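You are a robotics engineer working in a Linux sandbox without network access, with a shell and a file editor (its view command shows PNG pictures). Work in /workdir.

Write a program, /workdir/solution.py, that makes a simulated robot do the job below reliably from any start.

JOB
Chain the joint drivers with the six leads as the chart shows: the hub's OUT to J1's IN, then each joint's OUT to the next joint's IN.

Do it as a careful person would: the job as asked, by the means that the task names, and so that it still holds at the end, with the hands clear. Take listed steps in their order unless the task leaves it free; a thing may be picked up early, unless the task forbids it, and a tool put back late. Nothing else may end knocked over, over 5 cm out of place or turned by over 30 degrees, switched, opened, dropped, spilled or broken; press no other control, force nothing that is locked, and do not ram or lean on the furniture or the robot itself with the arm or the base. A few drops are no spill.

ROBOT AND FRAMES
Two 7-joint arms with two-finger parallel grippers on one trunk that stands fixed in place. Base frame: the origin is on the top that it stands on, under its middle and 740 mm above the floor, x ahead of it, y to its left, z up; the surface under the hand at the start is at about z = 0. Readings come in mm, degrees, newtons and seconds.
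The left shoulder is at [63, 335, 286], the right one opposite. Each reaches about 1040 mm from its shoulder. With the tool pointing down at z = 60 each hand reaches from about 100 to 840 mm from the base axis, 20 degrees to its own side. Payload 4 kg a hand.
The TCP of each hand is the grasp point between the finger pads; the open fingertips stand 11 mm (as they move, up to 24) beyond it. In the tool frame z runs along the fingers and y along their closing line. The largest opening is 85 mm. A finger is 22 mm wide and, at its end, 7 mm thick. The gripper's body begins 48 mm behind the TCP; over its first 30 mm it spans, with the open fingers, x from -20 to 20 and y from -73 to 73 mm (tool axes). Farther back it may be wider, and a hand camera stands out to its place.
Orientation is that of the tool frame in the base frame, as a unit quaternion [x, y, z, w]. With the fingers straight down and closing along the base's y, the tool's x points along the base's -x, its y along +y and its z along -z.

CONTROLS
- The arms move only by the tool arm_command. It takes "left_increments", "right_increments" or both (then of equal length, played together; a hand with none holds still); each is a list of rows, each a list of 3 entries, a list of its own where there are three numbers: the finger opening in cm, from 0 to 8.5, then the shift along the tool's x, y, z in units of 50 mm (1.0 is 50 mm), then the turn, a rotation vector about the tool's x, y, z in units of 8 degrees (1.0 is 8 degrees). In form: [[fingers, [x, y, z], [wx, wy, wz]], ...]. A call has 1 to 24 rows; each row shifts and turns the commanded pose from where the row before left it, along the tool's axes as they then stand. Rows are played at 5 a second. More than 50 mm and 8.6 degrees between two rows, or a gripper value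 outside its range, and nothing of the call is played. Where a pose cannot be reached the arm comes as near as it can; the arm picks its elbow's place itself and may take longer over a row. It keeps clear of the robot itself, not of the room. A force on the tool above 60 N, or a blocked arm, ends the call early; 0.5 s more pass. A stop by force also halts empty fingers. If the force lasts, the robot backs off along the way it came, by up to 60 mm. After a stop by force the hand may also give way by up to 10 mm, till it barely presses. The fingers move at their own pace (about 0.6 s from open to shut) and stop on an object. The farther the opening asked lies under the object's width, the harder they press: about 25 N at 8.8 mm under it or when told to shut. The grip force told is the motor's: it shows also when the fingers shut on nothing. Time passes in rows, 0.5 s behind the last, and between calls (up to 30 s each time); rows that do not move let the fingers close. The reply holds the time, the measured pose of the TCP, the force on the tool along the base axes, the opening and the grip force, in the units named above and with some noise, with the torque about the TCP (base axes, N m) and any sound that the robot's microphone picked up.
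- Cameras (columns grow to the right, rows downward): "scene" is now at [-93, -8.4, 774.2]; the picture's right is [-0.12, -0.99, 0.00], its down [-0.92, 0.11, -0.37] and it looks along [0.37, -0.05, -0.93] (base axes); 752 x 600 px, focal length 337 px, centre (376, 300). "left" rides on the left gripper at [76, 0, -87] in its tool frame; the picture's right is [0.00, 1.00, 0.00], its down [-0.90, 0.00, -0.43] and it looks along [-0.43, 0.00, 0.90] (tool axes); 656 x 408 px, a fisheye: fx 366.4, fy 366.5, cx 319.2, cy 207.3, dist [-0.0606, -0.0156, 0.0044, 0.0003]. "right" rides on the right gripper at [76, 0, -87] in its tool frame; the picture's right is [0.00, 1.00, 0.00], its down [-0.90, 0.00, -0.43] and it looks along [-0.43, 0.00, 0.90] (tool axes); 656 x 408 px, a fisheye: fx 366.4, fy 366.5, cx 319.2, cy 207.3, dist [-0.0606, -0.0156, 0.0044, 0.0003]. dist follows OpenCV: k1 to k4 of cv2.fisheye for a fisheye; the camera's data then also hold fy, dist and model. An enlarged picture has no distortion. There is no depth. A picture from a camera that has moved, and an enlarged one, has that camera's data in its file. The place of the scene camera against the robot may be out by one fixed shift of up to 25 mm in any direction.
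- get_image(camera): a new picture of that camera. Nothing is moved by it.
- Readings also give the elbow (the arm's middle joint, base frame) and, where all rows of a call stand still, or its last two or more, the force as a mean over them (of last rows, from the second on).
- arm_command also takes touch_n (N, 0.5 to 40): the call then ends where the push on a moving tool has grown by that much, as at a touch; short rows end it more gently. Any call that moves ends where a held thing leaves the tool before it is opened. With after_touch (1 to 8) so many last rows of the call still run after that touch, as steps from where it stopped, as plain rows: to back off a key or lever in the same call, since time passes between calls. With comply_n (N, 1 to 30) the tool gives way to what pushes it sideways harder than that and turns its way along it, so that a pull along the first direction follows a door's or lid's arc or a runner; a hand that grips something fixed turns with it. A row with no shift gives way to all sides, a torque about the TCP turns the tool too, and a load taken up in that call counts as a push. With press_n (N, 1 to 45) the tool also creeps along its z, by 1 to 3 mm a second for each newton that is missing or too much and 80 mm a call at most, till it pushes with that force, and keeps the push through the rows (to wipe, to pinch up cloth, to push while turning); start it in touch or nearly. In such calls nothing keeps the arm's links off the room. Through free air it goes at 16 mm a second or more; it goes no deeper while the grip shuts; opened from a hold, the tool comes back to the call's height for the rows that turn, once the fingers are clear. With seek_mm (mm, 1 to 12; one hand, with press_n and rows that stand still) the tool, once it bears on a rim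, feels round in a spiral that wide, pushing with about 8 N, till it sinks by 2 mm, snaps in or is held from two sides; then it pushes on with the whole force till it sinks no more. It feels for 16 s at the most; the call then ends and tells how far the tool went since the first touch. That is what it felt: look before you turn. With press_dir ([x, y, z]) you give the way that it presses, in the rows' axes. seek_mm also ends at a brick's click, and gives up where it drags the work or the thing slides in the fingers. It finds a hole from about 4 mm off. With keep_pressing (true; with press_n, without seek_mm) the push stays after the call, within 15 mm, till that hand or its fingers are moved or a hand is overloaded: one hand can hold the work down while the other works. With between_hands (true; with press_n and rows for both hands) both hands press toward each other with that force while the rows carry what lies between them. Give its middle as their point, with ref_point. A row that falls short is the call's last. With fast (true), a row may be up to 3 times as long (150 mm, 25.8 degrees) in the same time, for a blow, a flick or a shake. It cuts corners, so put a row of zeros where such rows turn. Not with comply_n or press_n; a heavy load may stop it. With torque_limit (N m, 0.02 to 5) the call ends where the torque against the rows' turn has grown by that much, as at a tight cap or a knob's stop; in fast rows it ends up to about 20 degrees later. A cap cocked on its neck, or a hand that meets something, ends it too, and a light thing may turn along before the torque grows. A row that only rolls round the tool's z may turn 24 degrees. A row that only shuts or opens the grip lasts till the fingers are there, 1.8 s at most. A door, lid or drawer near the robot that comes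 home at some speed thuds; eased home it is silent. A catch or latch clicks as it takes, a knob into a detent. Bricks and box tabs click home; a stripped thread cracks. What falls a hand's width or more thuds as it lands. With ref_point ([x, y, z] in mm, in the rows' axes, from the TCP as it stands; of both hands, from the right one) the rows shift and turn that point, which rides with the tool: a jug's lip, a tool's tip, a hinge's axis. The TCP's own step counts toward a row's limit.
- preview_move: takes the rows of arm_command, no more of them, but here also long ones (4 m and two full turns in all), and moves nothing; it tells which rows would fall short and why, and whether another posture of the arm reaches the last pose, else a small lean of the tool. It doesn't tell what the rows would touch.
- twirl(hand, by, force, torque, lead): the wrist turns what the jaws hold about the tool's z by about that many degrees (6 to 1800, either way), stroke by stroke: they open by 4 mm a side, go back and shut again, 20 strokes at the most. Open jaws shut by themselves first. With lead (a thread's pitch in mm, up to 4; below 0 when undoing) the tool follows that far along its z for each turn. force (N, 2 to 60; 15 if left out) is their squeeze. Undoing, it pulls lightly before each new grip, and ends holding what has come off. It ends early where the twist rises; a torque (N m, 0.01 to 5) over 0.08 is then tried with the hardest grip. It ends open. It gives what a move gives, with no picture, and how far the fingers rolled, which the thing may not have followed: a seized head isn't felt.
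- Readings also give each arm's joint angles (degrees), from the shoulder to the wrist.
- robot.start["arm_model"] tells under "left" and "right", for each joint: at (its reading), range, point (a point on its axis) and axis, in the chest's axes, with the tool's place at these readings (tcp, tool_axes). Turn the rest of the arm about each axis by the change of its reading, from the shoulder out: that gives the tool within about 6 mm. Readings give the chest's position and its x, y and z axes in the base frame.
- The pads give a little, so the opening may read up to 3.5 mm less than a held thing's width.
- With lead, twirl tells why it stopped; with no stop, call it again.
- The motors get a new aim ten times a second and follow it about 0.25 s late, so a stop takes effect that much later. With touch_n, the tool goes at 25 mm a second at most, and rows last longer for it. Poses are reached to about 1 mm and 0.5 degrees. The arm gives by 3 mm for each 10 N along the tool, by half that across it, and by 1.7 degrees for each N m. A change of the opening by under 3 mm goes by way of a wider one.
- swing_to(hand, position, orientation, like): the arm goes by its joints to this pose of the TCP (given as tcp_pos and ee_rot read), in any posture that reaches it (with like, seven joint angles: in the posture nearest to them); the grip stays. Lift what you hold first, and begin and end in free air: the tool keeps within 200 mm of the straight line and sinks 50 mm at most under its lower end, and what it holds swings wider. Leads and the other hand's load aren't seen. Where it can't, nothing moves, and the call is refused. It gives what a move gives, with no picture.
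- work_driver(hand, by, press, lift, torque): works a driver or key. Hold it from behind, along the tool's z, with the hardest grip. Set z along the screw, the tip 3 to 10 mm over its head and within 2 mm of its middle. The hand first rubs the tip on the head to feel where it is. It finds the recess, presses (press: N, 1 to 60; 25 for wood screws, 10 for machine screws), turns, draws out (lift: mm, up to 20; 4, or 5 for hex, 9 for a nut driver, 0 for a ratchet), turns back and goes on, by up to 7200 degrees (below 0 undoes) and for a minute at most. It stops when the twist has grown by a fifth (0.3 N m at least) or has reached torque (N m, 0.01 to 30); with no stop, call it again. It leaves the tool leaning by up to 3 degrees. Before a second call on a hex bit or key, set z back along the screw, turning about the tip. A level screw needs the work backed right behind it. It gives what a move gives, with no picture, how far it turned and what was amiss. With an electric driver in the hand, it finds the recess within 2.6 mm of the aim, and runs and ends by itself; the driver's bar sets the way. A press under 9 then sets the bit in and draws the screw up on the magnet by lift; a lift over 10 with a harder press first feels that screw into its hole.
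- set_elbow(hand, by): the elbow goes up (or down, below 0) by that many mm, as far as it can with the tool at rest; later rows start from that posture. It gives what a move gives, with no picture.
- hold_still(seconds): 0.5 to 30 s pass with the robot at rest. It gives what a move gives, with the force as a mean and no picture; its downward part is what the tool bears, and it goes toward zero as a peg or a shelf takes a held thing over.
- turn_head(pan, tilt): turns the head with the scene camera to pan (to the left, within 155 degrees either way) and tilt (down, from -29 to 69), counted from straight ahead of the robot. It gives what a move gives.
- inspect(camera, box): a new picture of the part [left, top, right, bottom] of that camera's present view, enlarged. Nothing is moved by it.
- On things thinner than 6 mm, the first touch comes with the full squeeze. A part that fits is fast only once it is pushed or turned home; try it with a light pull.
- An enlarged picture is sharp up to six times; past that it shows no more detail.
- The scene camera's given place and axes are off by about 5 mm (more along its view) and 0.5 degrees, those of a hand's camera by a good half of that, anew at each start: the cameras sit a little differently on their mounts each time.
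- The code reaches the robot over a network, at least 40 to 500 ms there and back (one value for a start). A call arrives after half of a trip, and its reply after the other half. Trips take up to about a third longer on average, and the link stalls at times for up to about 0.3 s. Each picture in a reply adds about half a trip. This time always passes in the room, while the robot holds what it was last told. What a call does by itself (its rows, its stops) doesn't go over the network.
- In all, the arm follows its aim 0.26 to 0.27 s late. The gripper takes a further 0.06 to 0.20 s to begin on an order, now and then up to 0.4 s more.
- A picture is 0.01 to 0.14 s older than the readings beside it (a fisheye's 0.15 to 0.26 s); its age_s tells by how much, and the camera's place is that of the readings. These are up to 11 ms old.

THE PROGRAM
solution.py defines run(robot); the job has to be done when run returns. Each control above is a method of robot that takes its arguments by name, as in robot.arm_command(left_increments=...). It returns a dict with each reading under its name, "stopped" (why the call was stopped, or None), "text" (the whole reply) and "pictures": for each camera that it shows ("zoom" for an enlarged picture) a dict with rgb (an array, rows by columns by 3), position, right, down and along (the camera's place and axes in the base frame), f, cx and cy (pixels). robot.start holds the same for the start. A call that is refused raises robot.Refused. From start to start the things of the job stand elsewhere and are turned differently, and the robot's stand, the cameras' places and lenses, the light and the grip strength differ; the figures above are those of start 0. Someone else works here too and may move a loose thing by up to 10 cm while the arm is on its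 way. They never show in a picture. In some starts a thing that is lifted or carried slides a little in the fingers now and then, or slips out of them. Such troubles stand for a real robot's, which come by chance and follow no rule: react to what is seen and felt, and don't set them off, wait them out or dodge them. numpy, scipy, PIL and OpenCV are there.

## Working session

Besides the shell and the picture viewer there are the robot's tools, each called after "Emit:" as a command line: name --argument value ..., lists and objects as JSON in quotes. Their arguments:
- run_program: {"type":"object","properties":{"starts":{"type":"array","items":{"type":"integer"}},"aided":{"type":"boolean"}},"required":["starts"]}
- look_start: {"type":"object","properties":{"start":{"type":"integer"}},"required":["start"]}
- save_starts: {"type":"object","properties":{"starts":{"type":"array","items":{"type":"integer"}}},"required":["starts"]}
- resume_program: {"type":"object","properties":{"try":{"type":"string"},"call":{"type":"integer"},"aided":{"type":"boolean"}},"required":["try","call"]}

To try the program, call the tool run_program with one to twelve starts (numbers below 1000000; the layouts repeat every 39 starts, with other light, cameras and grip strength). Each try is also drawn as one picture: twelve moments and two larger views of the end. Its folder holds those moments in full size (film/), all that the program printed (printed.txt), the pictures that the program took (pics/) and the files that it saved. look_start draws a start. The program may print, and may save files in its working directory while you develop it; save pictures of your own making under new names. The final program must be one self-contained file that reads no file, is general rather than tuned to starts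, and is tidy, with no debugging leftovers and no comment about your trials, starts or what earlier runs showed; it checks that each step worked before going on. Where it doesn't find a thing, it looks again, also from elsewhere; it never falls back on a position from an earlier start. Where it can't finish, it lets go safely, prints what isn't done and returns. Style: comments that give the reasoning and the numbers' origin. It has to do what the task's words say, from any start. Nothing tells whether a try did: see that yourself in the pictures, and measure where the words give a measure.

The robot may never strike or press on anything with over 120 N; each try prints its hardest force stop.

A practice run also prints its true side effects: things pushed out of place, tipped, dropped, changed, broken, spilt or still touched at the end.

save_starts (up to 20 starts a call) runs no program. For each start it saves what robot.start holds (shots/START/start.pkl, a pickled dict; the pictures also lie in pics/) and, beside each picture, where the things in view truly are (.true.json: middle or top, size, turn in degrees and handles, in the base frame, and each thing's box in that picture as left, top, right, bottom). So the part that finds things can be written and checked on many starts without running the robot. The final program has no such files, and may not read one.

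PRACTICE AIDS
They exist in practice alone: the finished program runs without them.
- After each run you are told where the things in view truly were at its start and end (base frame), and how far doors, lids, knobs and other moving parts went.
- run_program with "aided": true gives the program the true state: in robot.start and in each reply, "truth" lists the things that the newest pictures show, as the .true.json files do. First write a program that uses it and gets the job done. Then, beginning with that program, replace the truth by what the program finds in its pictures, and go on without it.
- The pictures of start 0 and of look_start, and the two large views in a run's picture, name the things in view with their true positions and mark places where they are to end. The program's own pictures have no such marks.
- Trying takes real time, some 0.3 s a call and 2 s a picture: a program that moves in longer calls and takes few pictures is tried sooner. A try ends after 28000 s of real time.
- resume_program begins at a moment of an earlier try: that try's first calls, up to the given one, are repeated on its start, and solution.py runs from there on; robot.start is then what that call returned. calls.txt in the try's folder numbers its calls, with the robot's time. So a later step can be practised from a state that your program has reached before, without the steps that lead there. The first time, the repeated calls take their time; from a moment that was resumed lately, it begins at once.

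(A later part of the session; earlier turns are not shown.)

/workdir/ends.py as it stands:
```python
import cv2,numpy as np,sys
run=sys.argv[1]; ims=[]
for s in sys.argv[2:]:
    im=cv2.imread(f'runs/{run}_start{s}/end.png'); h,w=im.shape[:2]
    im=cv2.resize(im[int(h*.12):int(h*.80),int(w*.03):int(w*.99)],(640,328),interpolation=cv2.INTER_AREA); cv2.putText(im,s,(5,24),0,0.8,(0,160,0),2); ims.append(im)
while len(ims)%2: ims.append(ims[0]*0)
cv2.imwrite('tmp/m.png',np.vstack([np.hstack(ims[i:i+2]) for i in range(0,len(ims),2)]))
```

Emit:
run_program --starts '[1,6,7,8,11,13,14,15,17,19,20,22]'

```text
start 1: the program ran to its end; ended at 1321 s after 956 calls; force stops 0; side effects: none; picture: runs/025_start1/film.png
truly, at the start (base frame, mm): red lead middle [69.0, 183.0, 3.0]; red plug middle [166.0, 230.0, 7.0], turned -78.0 degrees; red plug middle [177.0, 179.0, 7.0], turned -78.0 degrees; white lead middle [21.0, 41.0, 3.0]; white plug middle [106.0, 108.0, 7.0], turned -66.0 degrees; white plug middle [127.0, 60.0, 7.0], turned -66.0 degrees; blue lead middle [105.0, -26.0, 4.0]; blue plug middle [187.0, 38.0, 7.0], turned -71.0 degrees; blue plug middle [217.0, -8.0, 7.0], turned -69.0 degrees; yellow lead middle [89.0, -57.0, 4.0]; yellow plug middle [199.0, -53.0, 7.0], turned -98.0 degrees; yellow plug middle [186.0, -104.0, 7.0], turned -103.0 degrees; green lead middle [-29.0, -141.0, 3.0]; green plug middle [76.0, -113.0, 7.0], turned -89.0 degrees; green plug middle [76.0, -165.0, 7.0], turned -89.0 degrees; purple lead middle [113.0, -314.0, 3.0]
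truly, at the end (base frame, mm): red lead middle [128.0, -223.0, 11.0]; red plug middle [257.0, -214.0, 40.0], turned -90.0 degrees; red plug middle [180.0, -312.0, 7.0], turned -116.0 degrees; white lead middle [160.0, 122.0, 20.0]; white plug middle [257.0, 198.0, 40.0], turned -90.0 degrees; white plug middle [257.0, 44.0, 40.0], turned -90.0 degrees; blue lead middle [140.0, 73.0, 18.0]; blue plug middle [257.0, 130.0, 40.0], turned -89.0 degrees; blue plug middle [217.0, -16.0, 8.0], turned -105.0 degrees; yellow lead middle [171.0, -14.0, 20.0]; yellow plug middle [257.0, 94.0, 40.0], turned -90.0 degrees; yellow plug middle [257.0, -128.0, 40.0], turned -90.0 degrees; green lead middle [157.0, -103.0, 21.0]; green plug middle [257.0, -42.0, 40.0], turned -90.0 degrees; green plug middle [257.0, -164.0, 40.0], turned -90.0 degrees; purple lead middle [171.0, -188.0, 23.0]
Stopped: dev time limit
Not plugged: J5 OUT
seated 11 pops 1 t 1321 insert:11 plug_in:32 slide_out:10 push_home:1 put_down:2 fetch:1 tried 33

start 6: the program ran to its end; ended at 1007 s after 729 calls; force stops 0; side effects: none; picture: runs/025_start6/film.png
truly, at the start (base frame, mm): red lead middle [72.0, 207.0, 3.0]; red plug middle [174.0, 244.0, 7.0], turned -84.0 degrees; red plug middle [180.0, 192.0, 7.0], turned -84.0 degrees; white lead middle [20.0, 54.0, 4.0]; white plug middle [110.0, 118.0, 7.0], turned -71.0 degrees; white plug middle [126.0, 64.0, 7.0], turned -67.0 degrees; blue lead middle [113.0, 22.0, 3.0]; blue plug middle [221.0, 39.0, 7.0], turned -93.0 degrees; blue plug middle [215.0, -12.0, 7.0], turned -98.0 degrees; yellow lead middle [25.0, -95.0, 3.0]; yellow plug middle [127.0, -58.0, 7.0], turned -84.0 degrees; yellow plug middle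 [133.0, -109.0, 7.0], turned -84.0 degrees; green lead middle [58.0, -268.0, 3.0]; green plug middle [138.0, -196.0, 7.0], turned -62.0 degrees; green plug middle [163.0, -242.0, 7.0], turned -62.0 degrees; purple lead middle [75.0, -352.0, 3.0]
truly, at the end (base frame, mm): red lead middle [157.0, -274.0, 21.0]; red plug middle [257.0, -214.0, 40.0], turned -90.0 degrees; red plug middle [257.0, -336.0, 41.0], turned -89.0 degrees; white lead middle [160.0, 122.0, 21.0]; white plug middle [257.0, 198.0, 40.0], turned -90.0 degrees; white plug middle [257.0, 44.0, 40.0], turned -90.0 degrees; blue lead middle [156.0, 69.0, 21.0]; blue plug middle [257.0, 130.0, 40.0], turned -90.0 degrees; blue plug middle [257.0, 8.0, 40.0], turned -90.0 degrees; yellow lead middle [169.0, -17.0, 25.0]; yellow plug middle [257.0, 94.0, 40.0], turned -89.0 degrees; yellow plug middle [257.0, -128.0, 40.0], turned -91.0 degrees; green lead middle [157.0, -103.0, 21.0]; green plug middle [257.0, -42.0, 40.0], turned -90.0 degrees; green plug middle [257.0, -164.0, 40.0], turned -90.0 degrees; purple lead middle [174.0, -184.0, 25.0]
The chain is complete.
seated 12 pops 0 t 1006 insert:12 plug_in:18 slide_out:6 fetch:1 tried 18

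start 7: the program ran to its end; ended at 760 s after 517 calls; force stops 0; side effects: none; picture: runs/025_start7/film.png
truly, at the start (base frame, mm): red lead middle [57.0, 232.0, 3.0]; red plug middle [165.0, 244.0, 7.0], turned -97.0 degrees; red plug middle [158.0, 192.0, 7.0], turned -97.0 degrees; white lead middle [45.0, 82.0, 3.0]; white plug middle [150.0, 109.0, 7.0], turned -90.0 degrees; white plug middle [150.0, 57.0, 7.0], turned -90.0 degrees; blue lead middle [52.0, -27.0, 3.0]; blue plug middle [157.0, -1.0, 7.0], turned -90.0 degrees; blue plug middle [158.0, -53.0, 7.0], turned -90.0 degrees; yellow lead middle [94.0, -107.0, 3.0]; yellow plug middle [201.0, -91.0, 7.0], turned -95.0 degrees; yellow plug middle [197.0, -142.0, 7.0], turned -95.0 degrees; green lead middle [-21.0, -105.0, 4.0]; green plug middle [88.0, -116.0, 7.0], turned -110.0 degrees; green plug middle [68.0, -165.0, 7.0], turned -109.0 degrees; purple lead middle [98.0, -226.0, 3.0]
truly, at the end (base frame, mm): red lead middle [157.0, -276.0, 20.0]; red plug middle [257.0, -214.0, 40.0], turned -90.0 degrees; red plug middle [257.0, -336.0, 40.0], turned -90.0 degrees; white lead middle [160.0, 121.0, 21.0]; white plug middle [257.0, 198.0, 40.0], turned -90.0 degrees; white plug middle [257.0, 44.0, 40.0], turned -90.0 degrees; blue lead middle [156.0, 69.0, 21.0]; blue plug middle [257.0, 130.0, 40.0], turned -90.0 degrees; blue plug middle [257.0, 8.0, 40.0], turned -90.0 degrees; yellow lead middle [170.0, -17.0, 25.0]; yellow plug middle [257.0, 94.0, 40.0], turned -90.0 degrees; yellow plug middle [257.0, -128.0, 40.0], turned -90.0 degrees; green lead middle [157.0, -103.0, 21.0]; green plug middle [257.0, -42.0, 40.0], turned -90.0 degrees; green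 plug middle [257.0, -164.0, 40.0], turned -90.0 degrees; purple lead middle [169.0, -189.0, 27.0]
The chain is complete.
seated 12 pops 0 t 760 insert:12 plug_in:14 put_down:1 slide_out:2 fetch:1 tried 14

start 8: the program ran to its end; ended at 1277 s after 728 calls; force stops 0; side effects: none; picture: runs/025_start8/film.png
truly, at the start (base frame, mm): red lead middle [65.0, 200.0, 3.0]; red plug middle [156.0, 259.0, 7.0], turned -71.0 degrees; red plug middle [173.0, 210.0, 7.0], turned -71.0 degrees; white lead middle [-47.0, 115.0, 3.0]; white plug middle [54.0, 154.0, 7.0], turned -83.0 degrees; white plug middle [60.0, 102.0, 7.0], turned -83.0 degrees; blue lead middle [-10.0, 25.0, 3.0]; blue plug middle [92.0, 61.0, 7.0], turned -84.0 degrees; blue plug middle [97.0, 9.0, 7.0], turned -84.0 degrees; yellow lead middle [31.0, -91.0, 3.0]; yellow plug middle [108.0, -29.0, 7.0], turned -73.0 degrees; yellow plug middle [147.0, -74.0, 7.0], turned -72.0 degrees; green lead middle [25.0, -139.0, 5.0]; green plug middle [133.0, -152.0, 7.0], turned -108.0 degrees; green plug middle [118.0, -189.0, 7.0], turned -107.0 degrees; purple lead middle [52.0, -330.0, 3.0]
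truly, at the end (base frame, mm): red lead middle [107.0, -223.0, 20.0]; red plug middle [207.0, -164.0, 40.0], turned -90.0 degrees; red plug middle [206.0, -286.0, 41.0], turned -90.0 degrees; white lead middle [109.0, 170.0, 21.0]; white plug middle [207.0, 248.0, 40.0], turned -89.0 degrees; white plug middle [207.0, 94.0, 40.0], turned -90.0 degrees; blue lead middle [106.0, 118.0, 20.0]; blue plug middle [207.0, 180.0, 40.0], turned -89.0 degrees; blue plug middle [207.0, 58.0, 40.0], turned -90.0 degrees; yellow lead middle [120.0, 33.0, 24.0]; yellow plug middle [207.0, 144.0, 40.0], turned -90.0 degrees; yellow plug middle [207.0, -78.0, 40.0], turned -90.0 degrees; green lead middle [107.0, -52.0, 21.0]; green plug middle [207.0, 8.0, 40.0], turned -90.0 degrees; green plug middle [207.0, -114.0, 40.0], turned -90.0 degrees; purple lead middle [119.0, -139.0, 25.0]
The chain is complete.
seated 12 pops 0 t 1276 insert:12 plug_in:22 put_down:7 push_home:2 slide_out:1 fetch:1 tried 22

start 11: the program ran to its end; ended at 817 s after 602 calls; force stops 0; side effects: none; picture: runs/025_start11/film.png
truly, at the start (base frame, mm): red lead middle [116.0, 237.0, 3.0]; red plug middle [216.0, 279.0, 7.0], turned -81.0 degrees; red plug middle [224.0, 227.0, 7.0], turned -81.0 degrees; white lead middle [94.0, 136.0, 3.0]; white plug middle [202.0, 146.0, 7.0], turned -99.0 degrees; white plug middle [194.0, 95.0, 7.0], turned -99.0 degrees; blue lead middle [64.0, 22.0, 3.0]; blue plug middle [172.0, 20.0, 7.0], turned -105.0 degrees; blue plug middle [159.0, -30.0, 7.0], turned -105.0 degrees; yellow lead middle [55.0, -61.0, 3.0]; yellow plug middle [160.0, -89.0, 7.0], turned -119.0 degrees; yellow plug middle [135.0, -134.0, 7.0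], turned -118.0 degrees; green lead middle [15.0, -200.0, 3.0]; green plug middle [123.0, -190.0, 7.0], turned -99.0 degrees; green plug middle [115.0, -241.0, 7.0], turned -99.0 degrees; purple lead middle [86.0, -290.0, 3.0]
truly, at the end (base frame, mm): red lead middle [157.0, -276.0, 20.0]; red plug middle [257.0, -214.0, 40.0], turned -90.0 degrees; red plug middle [257.0, -336.0, 40.0], turned -90.0 degrees; white lead middle [160.0, 120.0, 21.0]; white plug middle [257.0, 198.0, 40.0], turned -90.0 degrees; white plug middle [257.0, 44.0, 40.0], turned -90.0 degrees; blue lead middle [156.0, 69.0, 21.0]; blue plug middle [257.0, 130.0, 40.0], turned -90.0 degrees; blue plug middle [257.0, 8.0, 40.0], turned -90.0 degrees; yellow lead middle [169.0, -16.0, 25.0]; yellow plug middle [257.0, 94.0, 40.0], turned -90.0 degrees; yellow plug middle [257.0, -128.0, 40.0], turned -90.0 degrees; green lead middle [157.0, -103.0, 22.0]; green plug middle [257.0, -42.0, 40.0], turned -90.0 degrees; green plug middle [257.0, -164.0, 41.0], turned -90.0 degrees; purple lead middle [169.0, -189.0, 28.0]
The chain is complete.
seated 12 pops 0 t 816 insert:12 plug_in:15 slide_out:2 put_down:2 fetch:1 tried 15

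start 13: the program ran to its end; ended at 698 s after 458 calls; force stops 0; side effects: none; picture: runs/025_start13/film.png
truly, at the start (base frame, mm): red lead middle [32.0, 277.0, 3.0]; red plug middle [140.0, 268.0, 7.0], turned -109.0 degrees; red plug middle [123.0, 219.0, 7.0], turned -109.0 degrees; white lead middle [42.0, 127.0, 3.0]; white plug middle [141.0, 173.0, 7.0], turned -79.0 degrees; white plug middle [150.0, 121.0, 7.0], turned -79.0 degrees; blue lead middle [-20.0, 43.0, 3.0]; blue plug middle [87.0, 63.0, 7.0], turned -93.0 degrees; blue plug middle [84.0, 11.0, 7.0], turned -93.0 degrees; yellow lead middle [52.0, -35.0, 3.0]; yellow plug middle [154.0, 9.0, 7.0], turned -85.0 degrees; yellow plug middle [158.0, -43.0, 7.0], turned -85.0 degrees; green lead middle [60.0, -193.0, 3.0]; green plug middle [142.0, -122.0, 7.0], turned -63.0 degrees; green plug middle [165.0, -169.0, 7.0], turned -64.0 degrees; purple lead middle [17.0, -255.0, 4.0]
truly, at the end (base frame, mm): red lead middle [32.0, 278.0, 3.0]; red plug middle [140.0, 268.0, 7.0], turned -109.0 degrees; red plug middle [124.0, 219.0, 7.0], turned -110.0 degrees; white lead middle [158.0, 128.0, 40.0]; white plug middle [207.0, 248.0, 40.0], turned -90.0 degrees; white plug middle [206.0, 94.0, 41.0], turned -88.0 degrees; blue lead middle [107.0, 131.0, 22.0]; blue plug middle [207.0, 180.0, 40.0], turned -90.0 degrees; blue plug middle [206.0, 59.0, 40.0], turned -95.0 degrees; yellow lead middle [52.0, -35.0, 3.0]; yellow plug middle [154.0, 5.0, 7.0], turned -87.0 degrees; yellow plug middle [158.0, -43.0, 7.0], turned -85.0 degrees; green lead middle [60.0, -193.0, 3.0]; green plug middle [142.0, -122.0, 7.0], turned -63.0 degrees; green plug middle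 [165.0, -169.0, 7.0], turned -64.0 degrees; purple lead middle [17.0, -255.0, 4.0]
Stopped: no loose blue plug can be found
Not plugged: J1 OUT, J2 OUT, J3 IN, J3 OUT, J4 IN, J4 OUT, J5 IN, J5 OUT, J6 IN
seated 3 pops 0 t 697 insert:4 plug_in:9 put_down:3 slide_out:2 tried 9

start 14: the program ran to its end; ended at 798 s after 496 calls; force stops 0; side effects: none; picture: runs/025_start14/film.png
truly, at the start (base frame, mm): red lead middle [97.0, 265.0, 3.0]; red plug middle [206.0, 269.0, 7.0], turned -102.0 degrees; red plug middle [195.0, 218.0, 7.0], turned -102.0 degrees; white lead middle [86.0, 164.0, 3.0]; white plug middle [194.0, 174.0, 7.0], turned -99.0 degrees; white plug middle [186.0, 123.0, 7.0], turned -99.0 degrees; blue lead middle [89.0, 30.0, 4.0]; blue plug middle [193.0, 72.0, 7.0], turned -81.0 degrees; blue plug middle [193.0, 23.0, 7.0], turned -78.0 degrees; yellow lead middle [37.0, -29.0, 5.0]; yellow plug middle [143.0, -27.0, 7.0], turned -103.0 degrees; yellow plug middle [136.0, -76.0, 7.0], turned -104.0 degrees; green lead middle [113.0, -105.0, 3.0]; green plug middle [222.0, -117.0, 7.0], turned -114.0 degrees; green plug middle [201.0, -165.0, 7.0], turned -114.0 degrees; purple lead middle [28.0, -268.0, 3.0]
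truly, at the end (base frame, mm): red lead middle [157.0, -227.0, 18.0]; red plug middle [257.0, -164.0, 40.0], turned -90.0 degrees; red plug middle [257.0, -286.0, 40.0], turned -90.0 degrees; white lead middle [160.0, 175.0, 20.0]; white plug middle [257.0, 248.0, 40.0], turned -90.0 degrees; white plug middle [257.0, 94.0, 40.0], turned -90.0 degrees; blue lead middle [169.0, 119.0, 21.0]; blue plug middle [257.0, 180.0, 40.0], turned -90.0 degrees; blue plug middle [257.0, 58.0, 40.0], turned -91.0 degrees; yellow lead middle [171.0, 40.0, 24.0]; yellow plug middle [257.0, 144.0, 40.0], turned -90.0 degrees; yellow plug middle [257.0, -78.0, 40.0], turned -90.0 degrees; green lead middle [157.0, -57.0, 22.0]; green plug middle [257.0, 8.0, 40.0], turned -90.0 degrees; green plug middle [257.0, -114.0, 40.0], turned -90.0 degrees; purple lead middle [169.0, -139.0, 27.0]
The chain is complete.
seated 12 pops 0 t 798 insert:13 plug_in:15 put_down:3 fetch:1 tried 15

start 15: the program ran to its end; ended at 790 s after 452 calls; force stops 0; side effects: none; picture: runs/025_start15/film.png
truly, at the start (base frame, mm): red lead middle [43.0, 132.0, 3.0]; red plug middle [124.0, 205.0, 7.0], turned -62.0 degrees; red plug middle [149.0, 159.0, 7.0], turned -62.0 degrees; white lead middle [8.0, 25.0, 4.0]; white plug middle [114.0, 49.0, 7.0], turned -91.0 degrees; white plug middle [113.0, -4.0, 7.0], turned -92.0 degrees; blue lead middle [78.0, -19.0, 4.0]; blue plug middle [180.0, 12.0, 7.0], turned -85.0 degrees; blue plug middle [186.0, -35.0, 7.0], turned -89.0 degrees; yellow lead middle [73.0, -67.0, 4.0]; yellow plug middle [183.0, -80.0, 7.0], turned -105.0 degrees; yellow plug middle [160.0, -126.0, 7.0], turned -111.0 degrees; green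 lead middle [63.0, -229.0, 3.0]; green plug middle [168.0, -202.0, 7.0], turned -90.0 degrees; green plug middle [169.0, -254.0, 7.0], turned -90.0 degrees; purple lead middle [113.0, -380.0, 3.0]
truly, at the end (base frame, mm): red lead middle [157.0, -276.0, 19.0]; red plug middle [257.0, -214.0, 40.0], turned -90.0 degrees; red plug middle [257.0, -336.0, 40.0], turned -90.0 degrees; white lead middle [160.0, 124.0, 20.0]; white plug middle [257.0, 198.0, 40.0], turned -90.0 degrees; white plug middle [257.0, 44.0, 40.0], turned -90.0 degrees; blue lead middle [168.0, 68.0, 23.0]; blue plug middle [257.0, 130.0, 40.0], turned -90.0 degrees; blue plug middle [257.0, 8.0, 40.0], turned -90.0 degrees; yellow lead middle [170.0, -11.0, 25.0]; yellow plug middle [257.0, 94.0, 40.0], turned -90.0 degrees; yellow plug middle [257.0, -128.0, 40.0], turned -90.0 degrees; green lead middle [157.0, -102.0, 22.0]; green plug middle [257.0, -42.0, 40.0], turned -90.0 degrees; green plug middle [257.0, -164.0, 40.0], turned -90.0 degrees; purple lead middle [169.0, -189.0, 27.0]
The chain is complete.
seated 12 pops 0 t 790 insert:12 plug_in:14 put_down:1 slide_out:1 fetch:1 tried 14

start 17: the program ran to its end; ended at 849 s after 450 calls; force stops 0; side effects: none; picture: runs/025_start17/film.png
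truly, at the start (base frame, mm): red lead middle [100.0, 243.0, 3.0]; red plug middle [204.0, 213.0, 7.0], turned -120.0 degrees; red plug middle [178.0, 168.0, 7.0], turned -120.0 degrees; white lead middle [21.0, 105.0, 3.0]; white plug middle [130.0, 112.0, 7.0], turned -100.0 degrees; white plug middle [120.0, 61.0, 7.0], turned -100.0 degrees; blue lead middle [94.0, 16.0, 3.0]; blue plug middle [196.0, 54.0, 7.0], turned -84.0 degrees; blue plug middle [202.0, 3.0, 7.0], turned -84.0 degrees; yellow lead middle [96.0, -130.0, 4.0]; yellow plug middle [202.0, -100.0, 7.0], turned -86.0 degrees; yellow plug middle [201.0, -145.0, 7.0], turned -86.0 degrees; green lead middle [55.0, -190.0, 5.0]; green plug middle [158.0, -193.0, 7.0], turned -110.0 degrees; green plug middle [154.0, -240.0, 7.0], turned -102.0 degrees; purple lead middle [90.0, -378.0, 3.0]
truly, at the end (base frame, mm): red lead middle [158.0, -277.0, 19.0]; red plug middle [257.0, -214.0, 40.0], turned -90.0 degrees; red plug middle [257.0, -336.0, 40.0], turned -90.0 degrees; white lead middle [159.0, 122.0, 21.0]; white plug middle [256.0, 198.0, 40.0], turned -89.0 degrees; white plug middle [257.0, 44.0, 40.0], turned -91.0 degrees; blue lead middle [156.0, 67.0, 20.0]; blue plug middle [257.0, 129.0, 40.0], turned -87.0 degrees; blue plug middle [257.0, 8.0, 40.0], turned -90.0 degrees; yellow lead middle [175.0, -14.0, 24.0]; yellow plug middle [257.0, 94.0, 40.0], turned -90.0 degrees; yellow plug middle [257.0, -128.0, 40.0], turned -90.0 degrees; green lead middle [162.0, -84.0, 25.0]; green plug middle [257.0, -42.0, 40.0], turned -90.0 degrees; green plug middle [257.0, -164.0, 40.0], turned -90.0 degrees; purple lead middle [169.0, -190.0, 29.0]
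The chain is complete.
seated 12 pops 0 t 848 insert:12 plug_in:17 slide_out:2 put_down:1 fetch:1 tried 17

start 19: the program ran to its end; ended at 824 s after 557 calls; force stops 0; side effects: none; picture: runs/025_start19/film.png
truly, at the start (base frame, mm): red lead middle [79.0, 156.0, 5.0]; red plug middle [142.0, 242.0, 7.0], turned -55.0 degrees; red plug middle [183.0, 198.0, 7.0], turned -53.0 degrees; white lead middle [113.0, 141.0, 4.0]; white plug middle [219.0, 119.0, 7.0], turned -117.0 degrees; white plug middle [196.0, 71.0, 7.0], turned -113.0 degrees; blue lead middle [68.0, 3.0, 3.0]; blue plug middle [176.0, 18.0, 7.0], turned -96.0 degrees; blue plug middle [170.0, -34.0, 7.0], turned -96.0 degrees; yellow lead middle [64.0, -87.0, 3.0]; yellow plug middle [172.0, -89.0, 7.0], turned -105.0 degrees; yellow plug middle [159.0, -139.0, 7.0], turned -105.0 degrees; green lead middle [80.0, -251.0, 3.0]; green plug middle [173.0, -195.0, 7.0], turned -72.0 degrees; green plug middle [189.0, -244.0, 7.0], turned -72.0 degrees; purple lead middle [88.0, -324.0, 3.0]
truly, at the end (base frame, mm): red lead middle [158.0, -277.0, 19.0]; red plug middle [257.0, -214.0, 40.0], turned -90.0 degrees; red plug middle [257.0, -336.0, 40.0], turned -90.0 degrees; white lead middle [160.0, 122.0, 21.0]; white plug middle [257.0, 198.0, 40.0], turned -90.0 degrees; white plug middle [257.0, 44.0, 40.0], turned -90.0 degrees; blue lead middle [156.0, 69.0, 21.0]; blue plug middle [257.0, 130.0, 40.0], turned -90.0 degrees; blue plug middle [257.0, 8.0, 40.0], turned -90.0 degrees; yellow lead middle [169.0, -17.0, 25.0]; yellow plug middle [257.0, 94.0, 40.0], turned -89.0 degrees; yellow plug middle [257.0, -128.0, 40.0], turned -90.0 degrees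; green lead middle [157.0, -102.0, 21.0]; green plug middle [257.0, -42.0, 40.0], turned -90.0 degrees; green plug middle [257.0, -164.0, 40.0], turned -90.0 degrees; purple lead middle [170.0, -189.0, 26.0]
The chain is complete.
seated 12 pops 0 t 824 insert:12 plug_in:14 push_home:6 fetch:1 slide_out:2 tried 14

start 20: the program ran to its end; ended at 715 s after 481 calls; force stops 0; side effects: none; picture: runs/025_start20/film.png
truly, at the start (base frame, mm): red lead middle [4.0, 141.0, 3.0]; red plug middle [89.0, 208.0, 7.0], turned -66.0 degrees; red plug middle [111.0, 161.0, 7.0], turned -66.0 degrees; white lead middle [80.0, 104.0, 3.0]; white plug middle [189.0, 130.0, 7.0], turned -104.0 degrees; white plug middle [176.0, 80.0, 7.0], turned -104.0 degrees; blue lead middle [122.0, 23.0, 3.0]; blue plug middle [229.0, 39.0, 7.0], turned -95.0 degrees; blue plug middle [224.0, -13.0, 7.0], turned -95.0 degrees; yellow lead middle [62.0, -126.0, 4.0]; yellow plug middle [162.0, -80.0, 7.0], turned -77.0 degrees; yellow plug middle [166.0, -127.0, 7.0], turned -77.0 degrees; green lead middle [55.0, -187.0, 4.0]; green plug middle [159.0, -177.0, 7.0], turned -99.0 degrees; green plug middle [159.0, -225.0, 7.0], turned -98.0 degrees; purple lead middle [58.0, -314.0, 3.0]
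truly, at the end (base frame, mm): red lead middle [157.0, -275.0, 20.0]; red plug middle [257.0, -214.0, 40.0], turned -90.0 degrees; red plug middle [257.0, -336.0, 40.0], turned -90.0 degrees; white lead middle [160.0, 113.0, 23.0]; white plug middle [257.0, 198.0, 40.0], turned -90.0 degrees; white plug middle [257.0, 44.0, 40.0], turned -90.0 degrees; blue lead middle [157.0, 69.0, 21.0]; blue plug middle [257.0, 130.0, 40.0], turned -90.0 degrees; blue plug middle [257.0, 8.0, 40.0], turned -90.0 degrees; yellow lead middle [174.0, -15.0, 24.0]; yellow plug middle [257.0, 94.0, 40.0], turned -90.0 degrees; yellow plug middle [257.0, -128.0, 40.0], turned -90.0 degrees; green lead middle [163.0, -85.0, 27.0]; green plug middle [257.0, -42.0, 40.0], turned -90.0 degrees; green plug middle [257.0, -164.0, 40.0], turned -90.0 degrees; purple lead middle [168.0, -189.0, 30.0]
The chain is complete.
seated 12 pops 0 t 714 insert:12 plug_in:16 slide_out:3 put_down:1 fetch:1 tried 16

start 22: the program ran to its end; ended at 614 s after 354 calls; force stops 0; side effects: none; picture: runs/025_start22/film.png
truly, at the start (base frame, mm): red lead middle [31.0, 278.0, 3.0]; red plug middle [138.0, 294.0, 7.0], turned -95.0 degrees; red plug middle [134.0, 243.0, 7.0], turned -95.0 degrees; white lead middle [52.0, 122.0, 3.0]; white plug middle [145.0, 177.0, 7.0], turned -73.0 degrees; white plug middle [160.0, 127.0, 7.0], turned -73.0 degrees; blue lead middle [107.0, 42.0, 3.0]; blue plug middle [214.0, 66.0, 7.0], turned -89.0 degrees; blue plug middle [211.0, 14.0, 7.0], turned -96.0 degrees; yellow lead middle [39.0, -49.0, 3.0]; yellow plug middle [142.0, -27.0, 7.0], turned -92.0 degrees; yellow plug middle [146.0, -75.0, 7.0], turned -96.0 degrees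; green lead middle [125.0, -129.0, 3.0]; green plug middle [231.0, -108.0, 7.0], turned -92.0 degrees; green plug middle [229.0, -159.0, 7.0], turned -95.0 degrees; purple lead middle [47.0, -203.0, 3.0]
truly, at the end (base frame, mm): red lead middle [157.0, -225.0, 21.0]; red plug middle [257.0, -164.0, 40.0], turned -90.0 degrees; red plug middle [257.0, -286.0, 41.0], turned -90.0 degrees; white lead middle [160.0, 171.0, 21.0]; white plug middle [257.0, 248.0, 40.0], turned -90.0 degrees; white plug middle [257.0, 94.0, 40.0], turned -90.0 degrees; blue lead middle [156.0, 119.0, 21.0]; blue plug middle [257.0, 180.0, 40.0], turned -90.0 degrees; blue plug middle [257.0, 58.0, 40.0], turned -90.0 degrees; yellow lead middle [169.0, 35.0, 25.0]; yellow plug middle [257.0, 144.0, 40.0], turned -90.0 degrees; yellow plug middle [257.0, -77.0, 40.0], turned -92.0 degrees; green lead middle [157.0, -53.0, 21.0]; green plug middle [257.0, 8.0, 40.0], turned -90.0 degrees; green plug middle [257.0, -114.0, 40.0], turned -90.0 degrees; purple lead middle [169.0, -139.0, 28.0]
The chain is complete.
seated 12 pops 0 t 613 insert:12 plug_in:12 fetch:1 tried 12
```

```bash
cd /workdir; cp -r src bak/src_025; python3 sm.py 025_start1,025_start13,025_start8,025_start6,025_start19,025_start17,025_start14,025_start11,025_start20,025_start15,025_start7 | grep -v "c[0-4]\.[0-9] g[0-9]*/-\?[0-9]*R\?n\? dir in$"; python3 ends.py 025 1 13 8 17 14 20
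```

```text
== 025_start1
2 L112 #76 t115 r blu(197,39,h20,0.99) J2I c5.7 g24/-10R dir slide(183,25) in
5 L251 #165 t240 r yel(235,-47,h-37,0.69) J2O c23.9 g65/10n stg MISS
6 L282 #185 t269 r yel(242,-29,h-23,0.71) J2O c28.4 g45/-10Rn stg touch#205 MISS
7 L317 #208 t307 r yel(249,-13,h-11,0.62) J2O c24.7 g45/0n stg touch#224 MISS
8 L347 #226 t337 NOTSEEN
9 L363 #233 t344 NOTSEEN r yel(252,-6,h-12,0.51) J2O c50.2 g55/10n stg touch#251 MISS
10 L394 #253 t372 ~ ~ NOTSEEN
11 L444 #294 t423 NOTSEEN
12 L466 #308 t439 ~ ~ ~ ~ NOTSEEN
13 L514 #348 t498 NOTSEEN l yel(251,0,h-18,0.68) J2O c44.9 g65/0n stg touch#371 MISS
14 L550 #373 t532 NOTSEEN l yel(209,-166,h-49,0.56) J2O c15.2 g45/0 stg MISS
15 L603 #414 t577 NOTSEEN l yel(250,0,h-12,0.47) J2O c51.8 g105/15 stg touch#436 slide(230,-45)
16 L643 #440 t610 l yel(238,-4,h-6,0.73) J2O c37.6 g55/10 stg touch#460 slide(240,-54)
17 L679 #462 t638 l yel(241,-15,h-12,0.70) J2O c32.6 g65/10 stg touch#476 slide(241,-50)
18 L709 #478 t660 l yel(243,-22,h-15,0.70) J2O c41.7 g65/10 stg touch#500 slide(241,-57)
19 L747 #502 t690 l yel(241,-25,h-18,0.67) J2O c52.2 g85/15n stg MISS
20 L777 #520 t718 l yel(242,-23,h-17,0.67) J2O c44.5 g65/10R stg touch#543 slide(238,-58)
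21 L816 #545 t755 l yel(241,-29,h-20,0.81) J2O c47.2 g65/10 stg touch#566 slide(238,-49)
22 L853 #568 t792 l yel(240,-31,h-23,0.82) J2O c45.3 g65/10n stg slide(236,-51)
23 L893 #594 t828 l yel(238,-35,h-23,0.84) J2O c49.1 g65/15 stg POP#614 slide(235,-55) GONE PUSH touch#640
24 L974 #646 t893 l yel(245,-34,h-11,0.83) J2O c48.8 g55/0 stg slide(237,-53)
25 L1012 #671 t927 l yel(234,-57,h-22,0.84) J2O c13.8 g14/0n dir touch#686 high+2.6 touch#689 put touch#696
31 L1282 #846 t1162 ~ ~ r red(175,230,h11,0.88) J6I c1.5 g17/10 dir FETCH in ~ ~
32 L1356 #902 t1273 l red(175,-298,h-43,0.89) J5O c11.0 g14/15n stg put PRINT Stopped: dev time limit ~
== 025_start13
2 L127 #91 t139 r blu(97,62,h-3,0.77) J2I c11.0 g14/30 stg put
4 L225 #159 t238 NOTSEEN
5 L240 #166 t245 NOTSEEN r blu(94,10,h-3,0.53) J1O c30.0 g14/40 stg put
6 L281 #194 t288 r blu(109,77,h-39,0.76) J1O c12.0 g14/40 stg put touch#218
7 L323 #222 t334 r blu(145,97,h-31,0.61) J1O c32.0 g14/0 dir slide(126,91) in touch#254 GONE GONE
8 L385 #263 t392 ~ ~ l blu(215,55,h-3,0.54) J1O c19.2 g125/10 stg touch#338 slide(171,78)
9 L477 #342 t495 ~ ~ ~ ~ ~ ~ ~ ~ ~ ~ ~ ~ PRINT Stopped: no loose blue plug can be found ~
== 025_start8
1 L64 #44 t74 r whi(75,89,h-35,0.84) J1I c1.5 g17/-10 dir seek in
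2 L110 #72 t125 ~ ~ ~ ~ ~ ~ ~ ~ r blu(101,63,h5,0.76) J2I c10.2 g14/22 stg put
4 L213 #145 t274 ~ ~ l blu(112,0,h-58,0.76) J1O c12.0 g14/40 stg put
5 L253 #172 t329 ~ ~ r blu(95,70,h-48,0.79) J1O c10.5 g17/-20 stg put
7 L338 #226 t429 r yel(118,-26,h14,0.87) J2O c10.2 g14/22 stg put
8 L372 #247 t465 r yel(162,-22,h3,0.85) J2O c1.5 g17/10 dir seek EASE in touch#282 PUSH
12 L581 #385 t711 l pur(156,-277,h14,0.88) J4O c6.2 g24/15R dir seek in
13 L634 #422 t776 l pur(142,-241,h-58,0.88) J5I c8.0 g14/0 stg put
14 L693 #468 t813 l pur(135,-236,h-59,0.86) J5I c5.0 g20/0R dir in
15 L751 #509 t873 ~ ~ r red(207,235,h40,0.74) J5O c22.7 g135/10n stg touch#528 MISS
16 L784 #531 t918 r red(207,234,h38,0.78) J5O c28.9 g145/22n stg touch#545 slide(138,219)
17 L814 #547 t947 r red(168,222,h34,0.93) J5O c12.5 g20/-20n stg put
18 L849 #568 t982 r red(163,203,h14,0.92) J5O c10.0 g17/0n stg FETCH touch#595
19 L892 #597 t1056 ~ ~ l red(139,-191,h32,0.82) J5O c9.2 g14/10 stg slip#614 put
21 L974 #648 t1151 l red(51,-98,h63,0.90) J6I c1.0 g14/-10 dir in PUSH ~ ~ ~
== 025_start6
1 L63 #43 t87 r whi(165,56,h-51,0.87) J1I c0.0 g14/0 dir seek in
2 L106 #70 t136 r blu(229,37,h0,0.95) J2I c16.8 g75/10 stg slide(222,18)
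3 L141 #92 t166 r blu(221,15,h-3,0.96) J2I c2.5 g14/-10n dir touch#107 high+3.5 in
6 L274 #176 t291 r yel(205,-114,h-52,0.82) J3I c0.0 g14/0 dir seek in
7 L321 #207 t344 ~ ~ l gre(146,-191,h27,0.92) J4I c0.0 g14/0 dir seek in
8 L376 #246 t414 l gre(183,-247,h-57,0.91) J3O c0.0 g14/0 dir seek in
10 L465 #303 t504 l pur(184,-305,h-63,0.81) J5I c15.8 g75/0 stg slide(180,-270)
11 L600 #425 t565 l pur(179,-272,h-64,0.87) J5I c0.0 g14/0 dir seek in
12 L646 #454 t616 ~ ~ r red(183,243,h6,0.88) J6I c1.5 g17/10 dir FETCH seek in touch#499 ~ ~
13 L721 #511 t742 l red(199,-303,h-32,0.90) J5O c20.5 g45/10n stg slide(222,-277)
14 L777 #554 t775 l red(224,-278,h-23,0.90) J5O c15.8 g75/0 stg slide(206,-270)
15 L814 #577 t804 l red(210,-276,h-19,0.85) J5O c14.2 g45/0 stg MISS
16 L873 #624 t851 l red(210,-276,h-19,0.84) J5O c17.2 g65/10 stg slide(192,-268)
17 L916 #653 t889 l red(198,-291,h-27,0.92) J5O c6.8 g24/0Rn dir slide(177,-263) seek in ~ ~ ~
== 025_start19
5 L233 #149 t223 ~ ~ l yel(166,-140,h-66,0.76) J3I c0.0 g14/0 dir in PUSH
7 L341 #221 t335 l gre(201,-245,h-52,0.87) J3O c0.0 g14/0 dir seek in
9 L446 #290 t431 l pur(191,-289,h-58,0.83) J5I c0.0 g14/0 dir in PUSH
10 L506 #331 t488 ~ ~ r red(162,224,h62,0.89) J5O c4.7 g24/15n dir FETCH in ~ ~
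11 L581 #387 t604 l red(108,-145,h87,0.94) J6I c18.9 g95/22 stg slide(88,-143)
12 L617 #410 t630 l red(113,-149,h64,0.83) J6I c16.8 g45/10n stg slide(93,-155)
13 L647 #426 t654 l red(89,-151,h74,0.84) J6I c0.0 g14/0 dir in PUSH PUSH PUSH PUSH ~ ~ ~
== 025_start17
2 L101 #65 t119 r blu(206,55,h8,0.73) J2I c19.6 g75/15 stg slide(185,27)
3 L130 #81 t145 r blu(186,28,h6,0.97) J2I c2.6 g20/10 dir slip#95
4 L158 #97 t172 r blu(218,88,h14,0.82) J2I c1.5 g17/-10 dir EASE in
7 L274 #162 t288 r yel(254,-153,h-46,0.81) J3I c15.2 g65/0 stg slide(218,-118)
11 L430 #256 t465 l pur(172,-295,h32,0.87) J4O c4.5 g17/10R dir slip#273
12 L460 #275 t502 l pur(173,-297,h30,0.87) J4O c12.2 g24/15R dir in
14 L542 #324 t601 ~ ~ r red(186,162,h-30,0.84) J5O c12.0 g-12/0 stg put
15 L580 #349 t652 r red(191,147,h-0,0.90) J5O c3.2 g24/15 dir FETCH in ~ ~
16 L643 #393 t755 l red(170,-175,h54,0.88) J6I c0.0 g14/0 dir in ~ ~ ~
== 025_start14
3 L155 #103 t155 r blu(255,8,h-23,0.95) J1O c2.0 g14/-20 dir EASE-FAIL NOT-IN put touch#135
4 L206 #137 t210 r blu(225,25,h-27,0.82) J1O c0.0 g14/0 dir EASE in
7 L335 #215 t337 r gre(229,-122,h-23,0.89) J4I c14.2 g45/0 stg put
8 L366 #233 t369 r gre(214,-105,h6,0.87) J4I c0.0 g14/0 dir ROLL
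9 L404 #257 t407 r gre(209,-114,h-21,0.91) J4I c3.7 g24/-10 dir seek in
13 L598 #386 t603 ~ ~ r red(203,215,h-11,0.84) J5O c5.9 g24/22n dir FETCH in ~ ~
14 L667 #437 t714 l red(249,-134,h20,0.88) J6I c3.7 g24/-20 dir in ~ ~ ~
== 025_start11
7 L296 #180 t313 l gre(129,-249,h-74,0.94) J3O c0.0 g14/0 dir seek in
9 L377 #229 t395 ~ ~ ~ ~ ~ ~ ~ ~ l pur(175,-296,h-64,0.89) J5I c15.8 g55/-10 stg slide(174,-276)
10 L529 #368 t497 l pur(174,-277,h-63,0.91) J5I c10.0 g14/-20 stg put
12 L663 #471 t581 ~ ~ r red(233,228,h9,0.87) J5O c11.0 g20/-20 stg put
13 L703 #498 t630 r red(135,184,h-27,0.87) J5O c3.2 g24/15 dir FETCH in ~ ~
14 L768 #544 t730 l red(169,-169,h53,0.90) J6I c0.0 g14/0 dir slide(157,-185) in ~ ~ ~
== 025_start20
3 L151 #99 t148 r blu(238,38,h-6,0.75) J2I c21.8 g105/0Rn stg slide(224,70)
4 L181 #116 t174 r blu(237,87,h18,0.79) J2I c15.8 g45/0n stg put
11 L470 #294 t451 l pur(167,-302,h-66,0.85) J5I c16.8 g75/0 stg slide(165,-252)
13 L564 #358 t514 ~ ~ r red(134,126,h7,0.91) J5O c15.2 g65/0 stg slide(85,138)
14 L606 #387 t554 r red(83,141,h11,0.86) J5O c3.9 g24/22 dir FETCH in ~ ~
15 L667 #429 t643 l red(165,-178,h51,0.91) J6I c0.0 g14/0 dir in ~ ~ ~
== 025_start15
1 L74 #54 t100 ~ ~ l whi(108,-24,h-75,0.87) J1I c12.0 g14/40 stg put
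11 L497 #319 t545 ~ ~ r red(158,161,h12,0.88) J5O c16.2 g85/0 stg slide(90,177)
12 L537 #346 t595 r red(91,172,h7,0.87) J5O c3.2 g24/15 dir FETCH in ~ ~
13 L602 #392 t697 l red(171,-172,h51,0.91) J6I c0.0 g14/0 dir in ~ ~ ~
== 025_start7
7 L363 #247 t359 l gre(153,-6,h62,0.94) J4I c12.8 g14/22n stg put
11 L540 #362 t517 ~ ~ r red(167,190,h-7,0.84) J5O c12.0 g20/-10n stg slide(133,195)
12 L582 #391 t563 r red(132,193,h-8,0.87) J5O c3.2 g24/15 dir FETCH in ~ ~
13 L656 #446 t667 l red(166,-167,h53,0.90) J6I c0.0 g14/0 dir slide(162,-187) in ~ ~ ~
```

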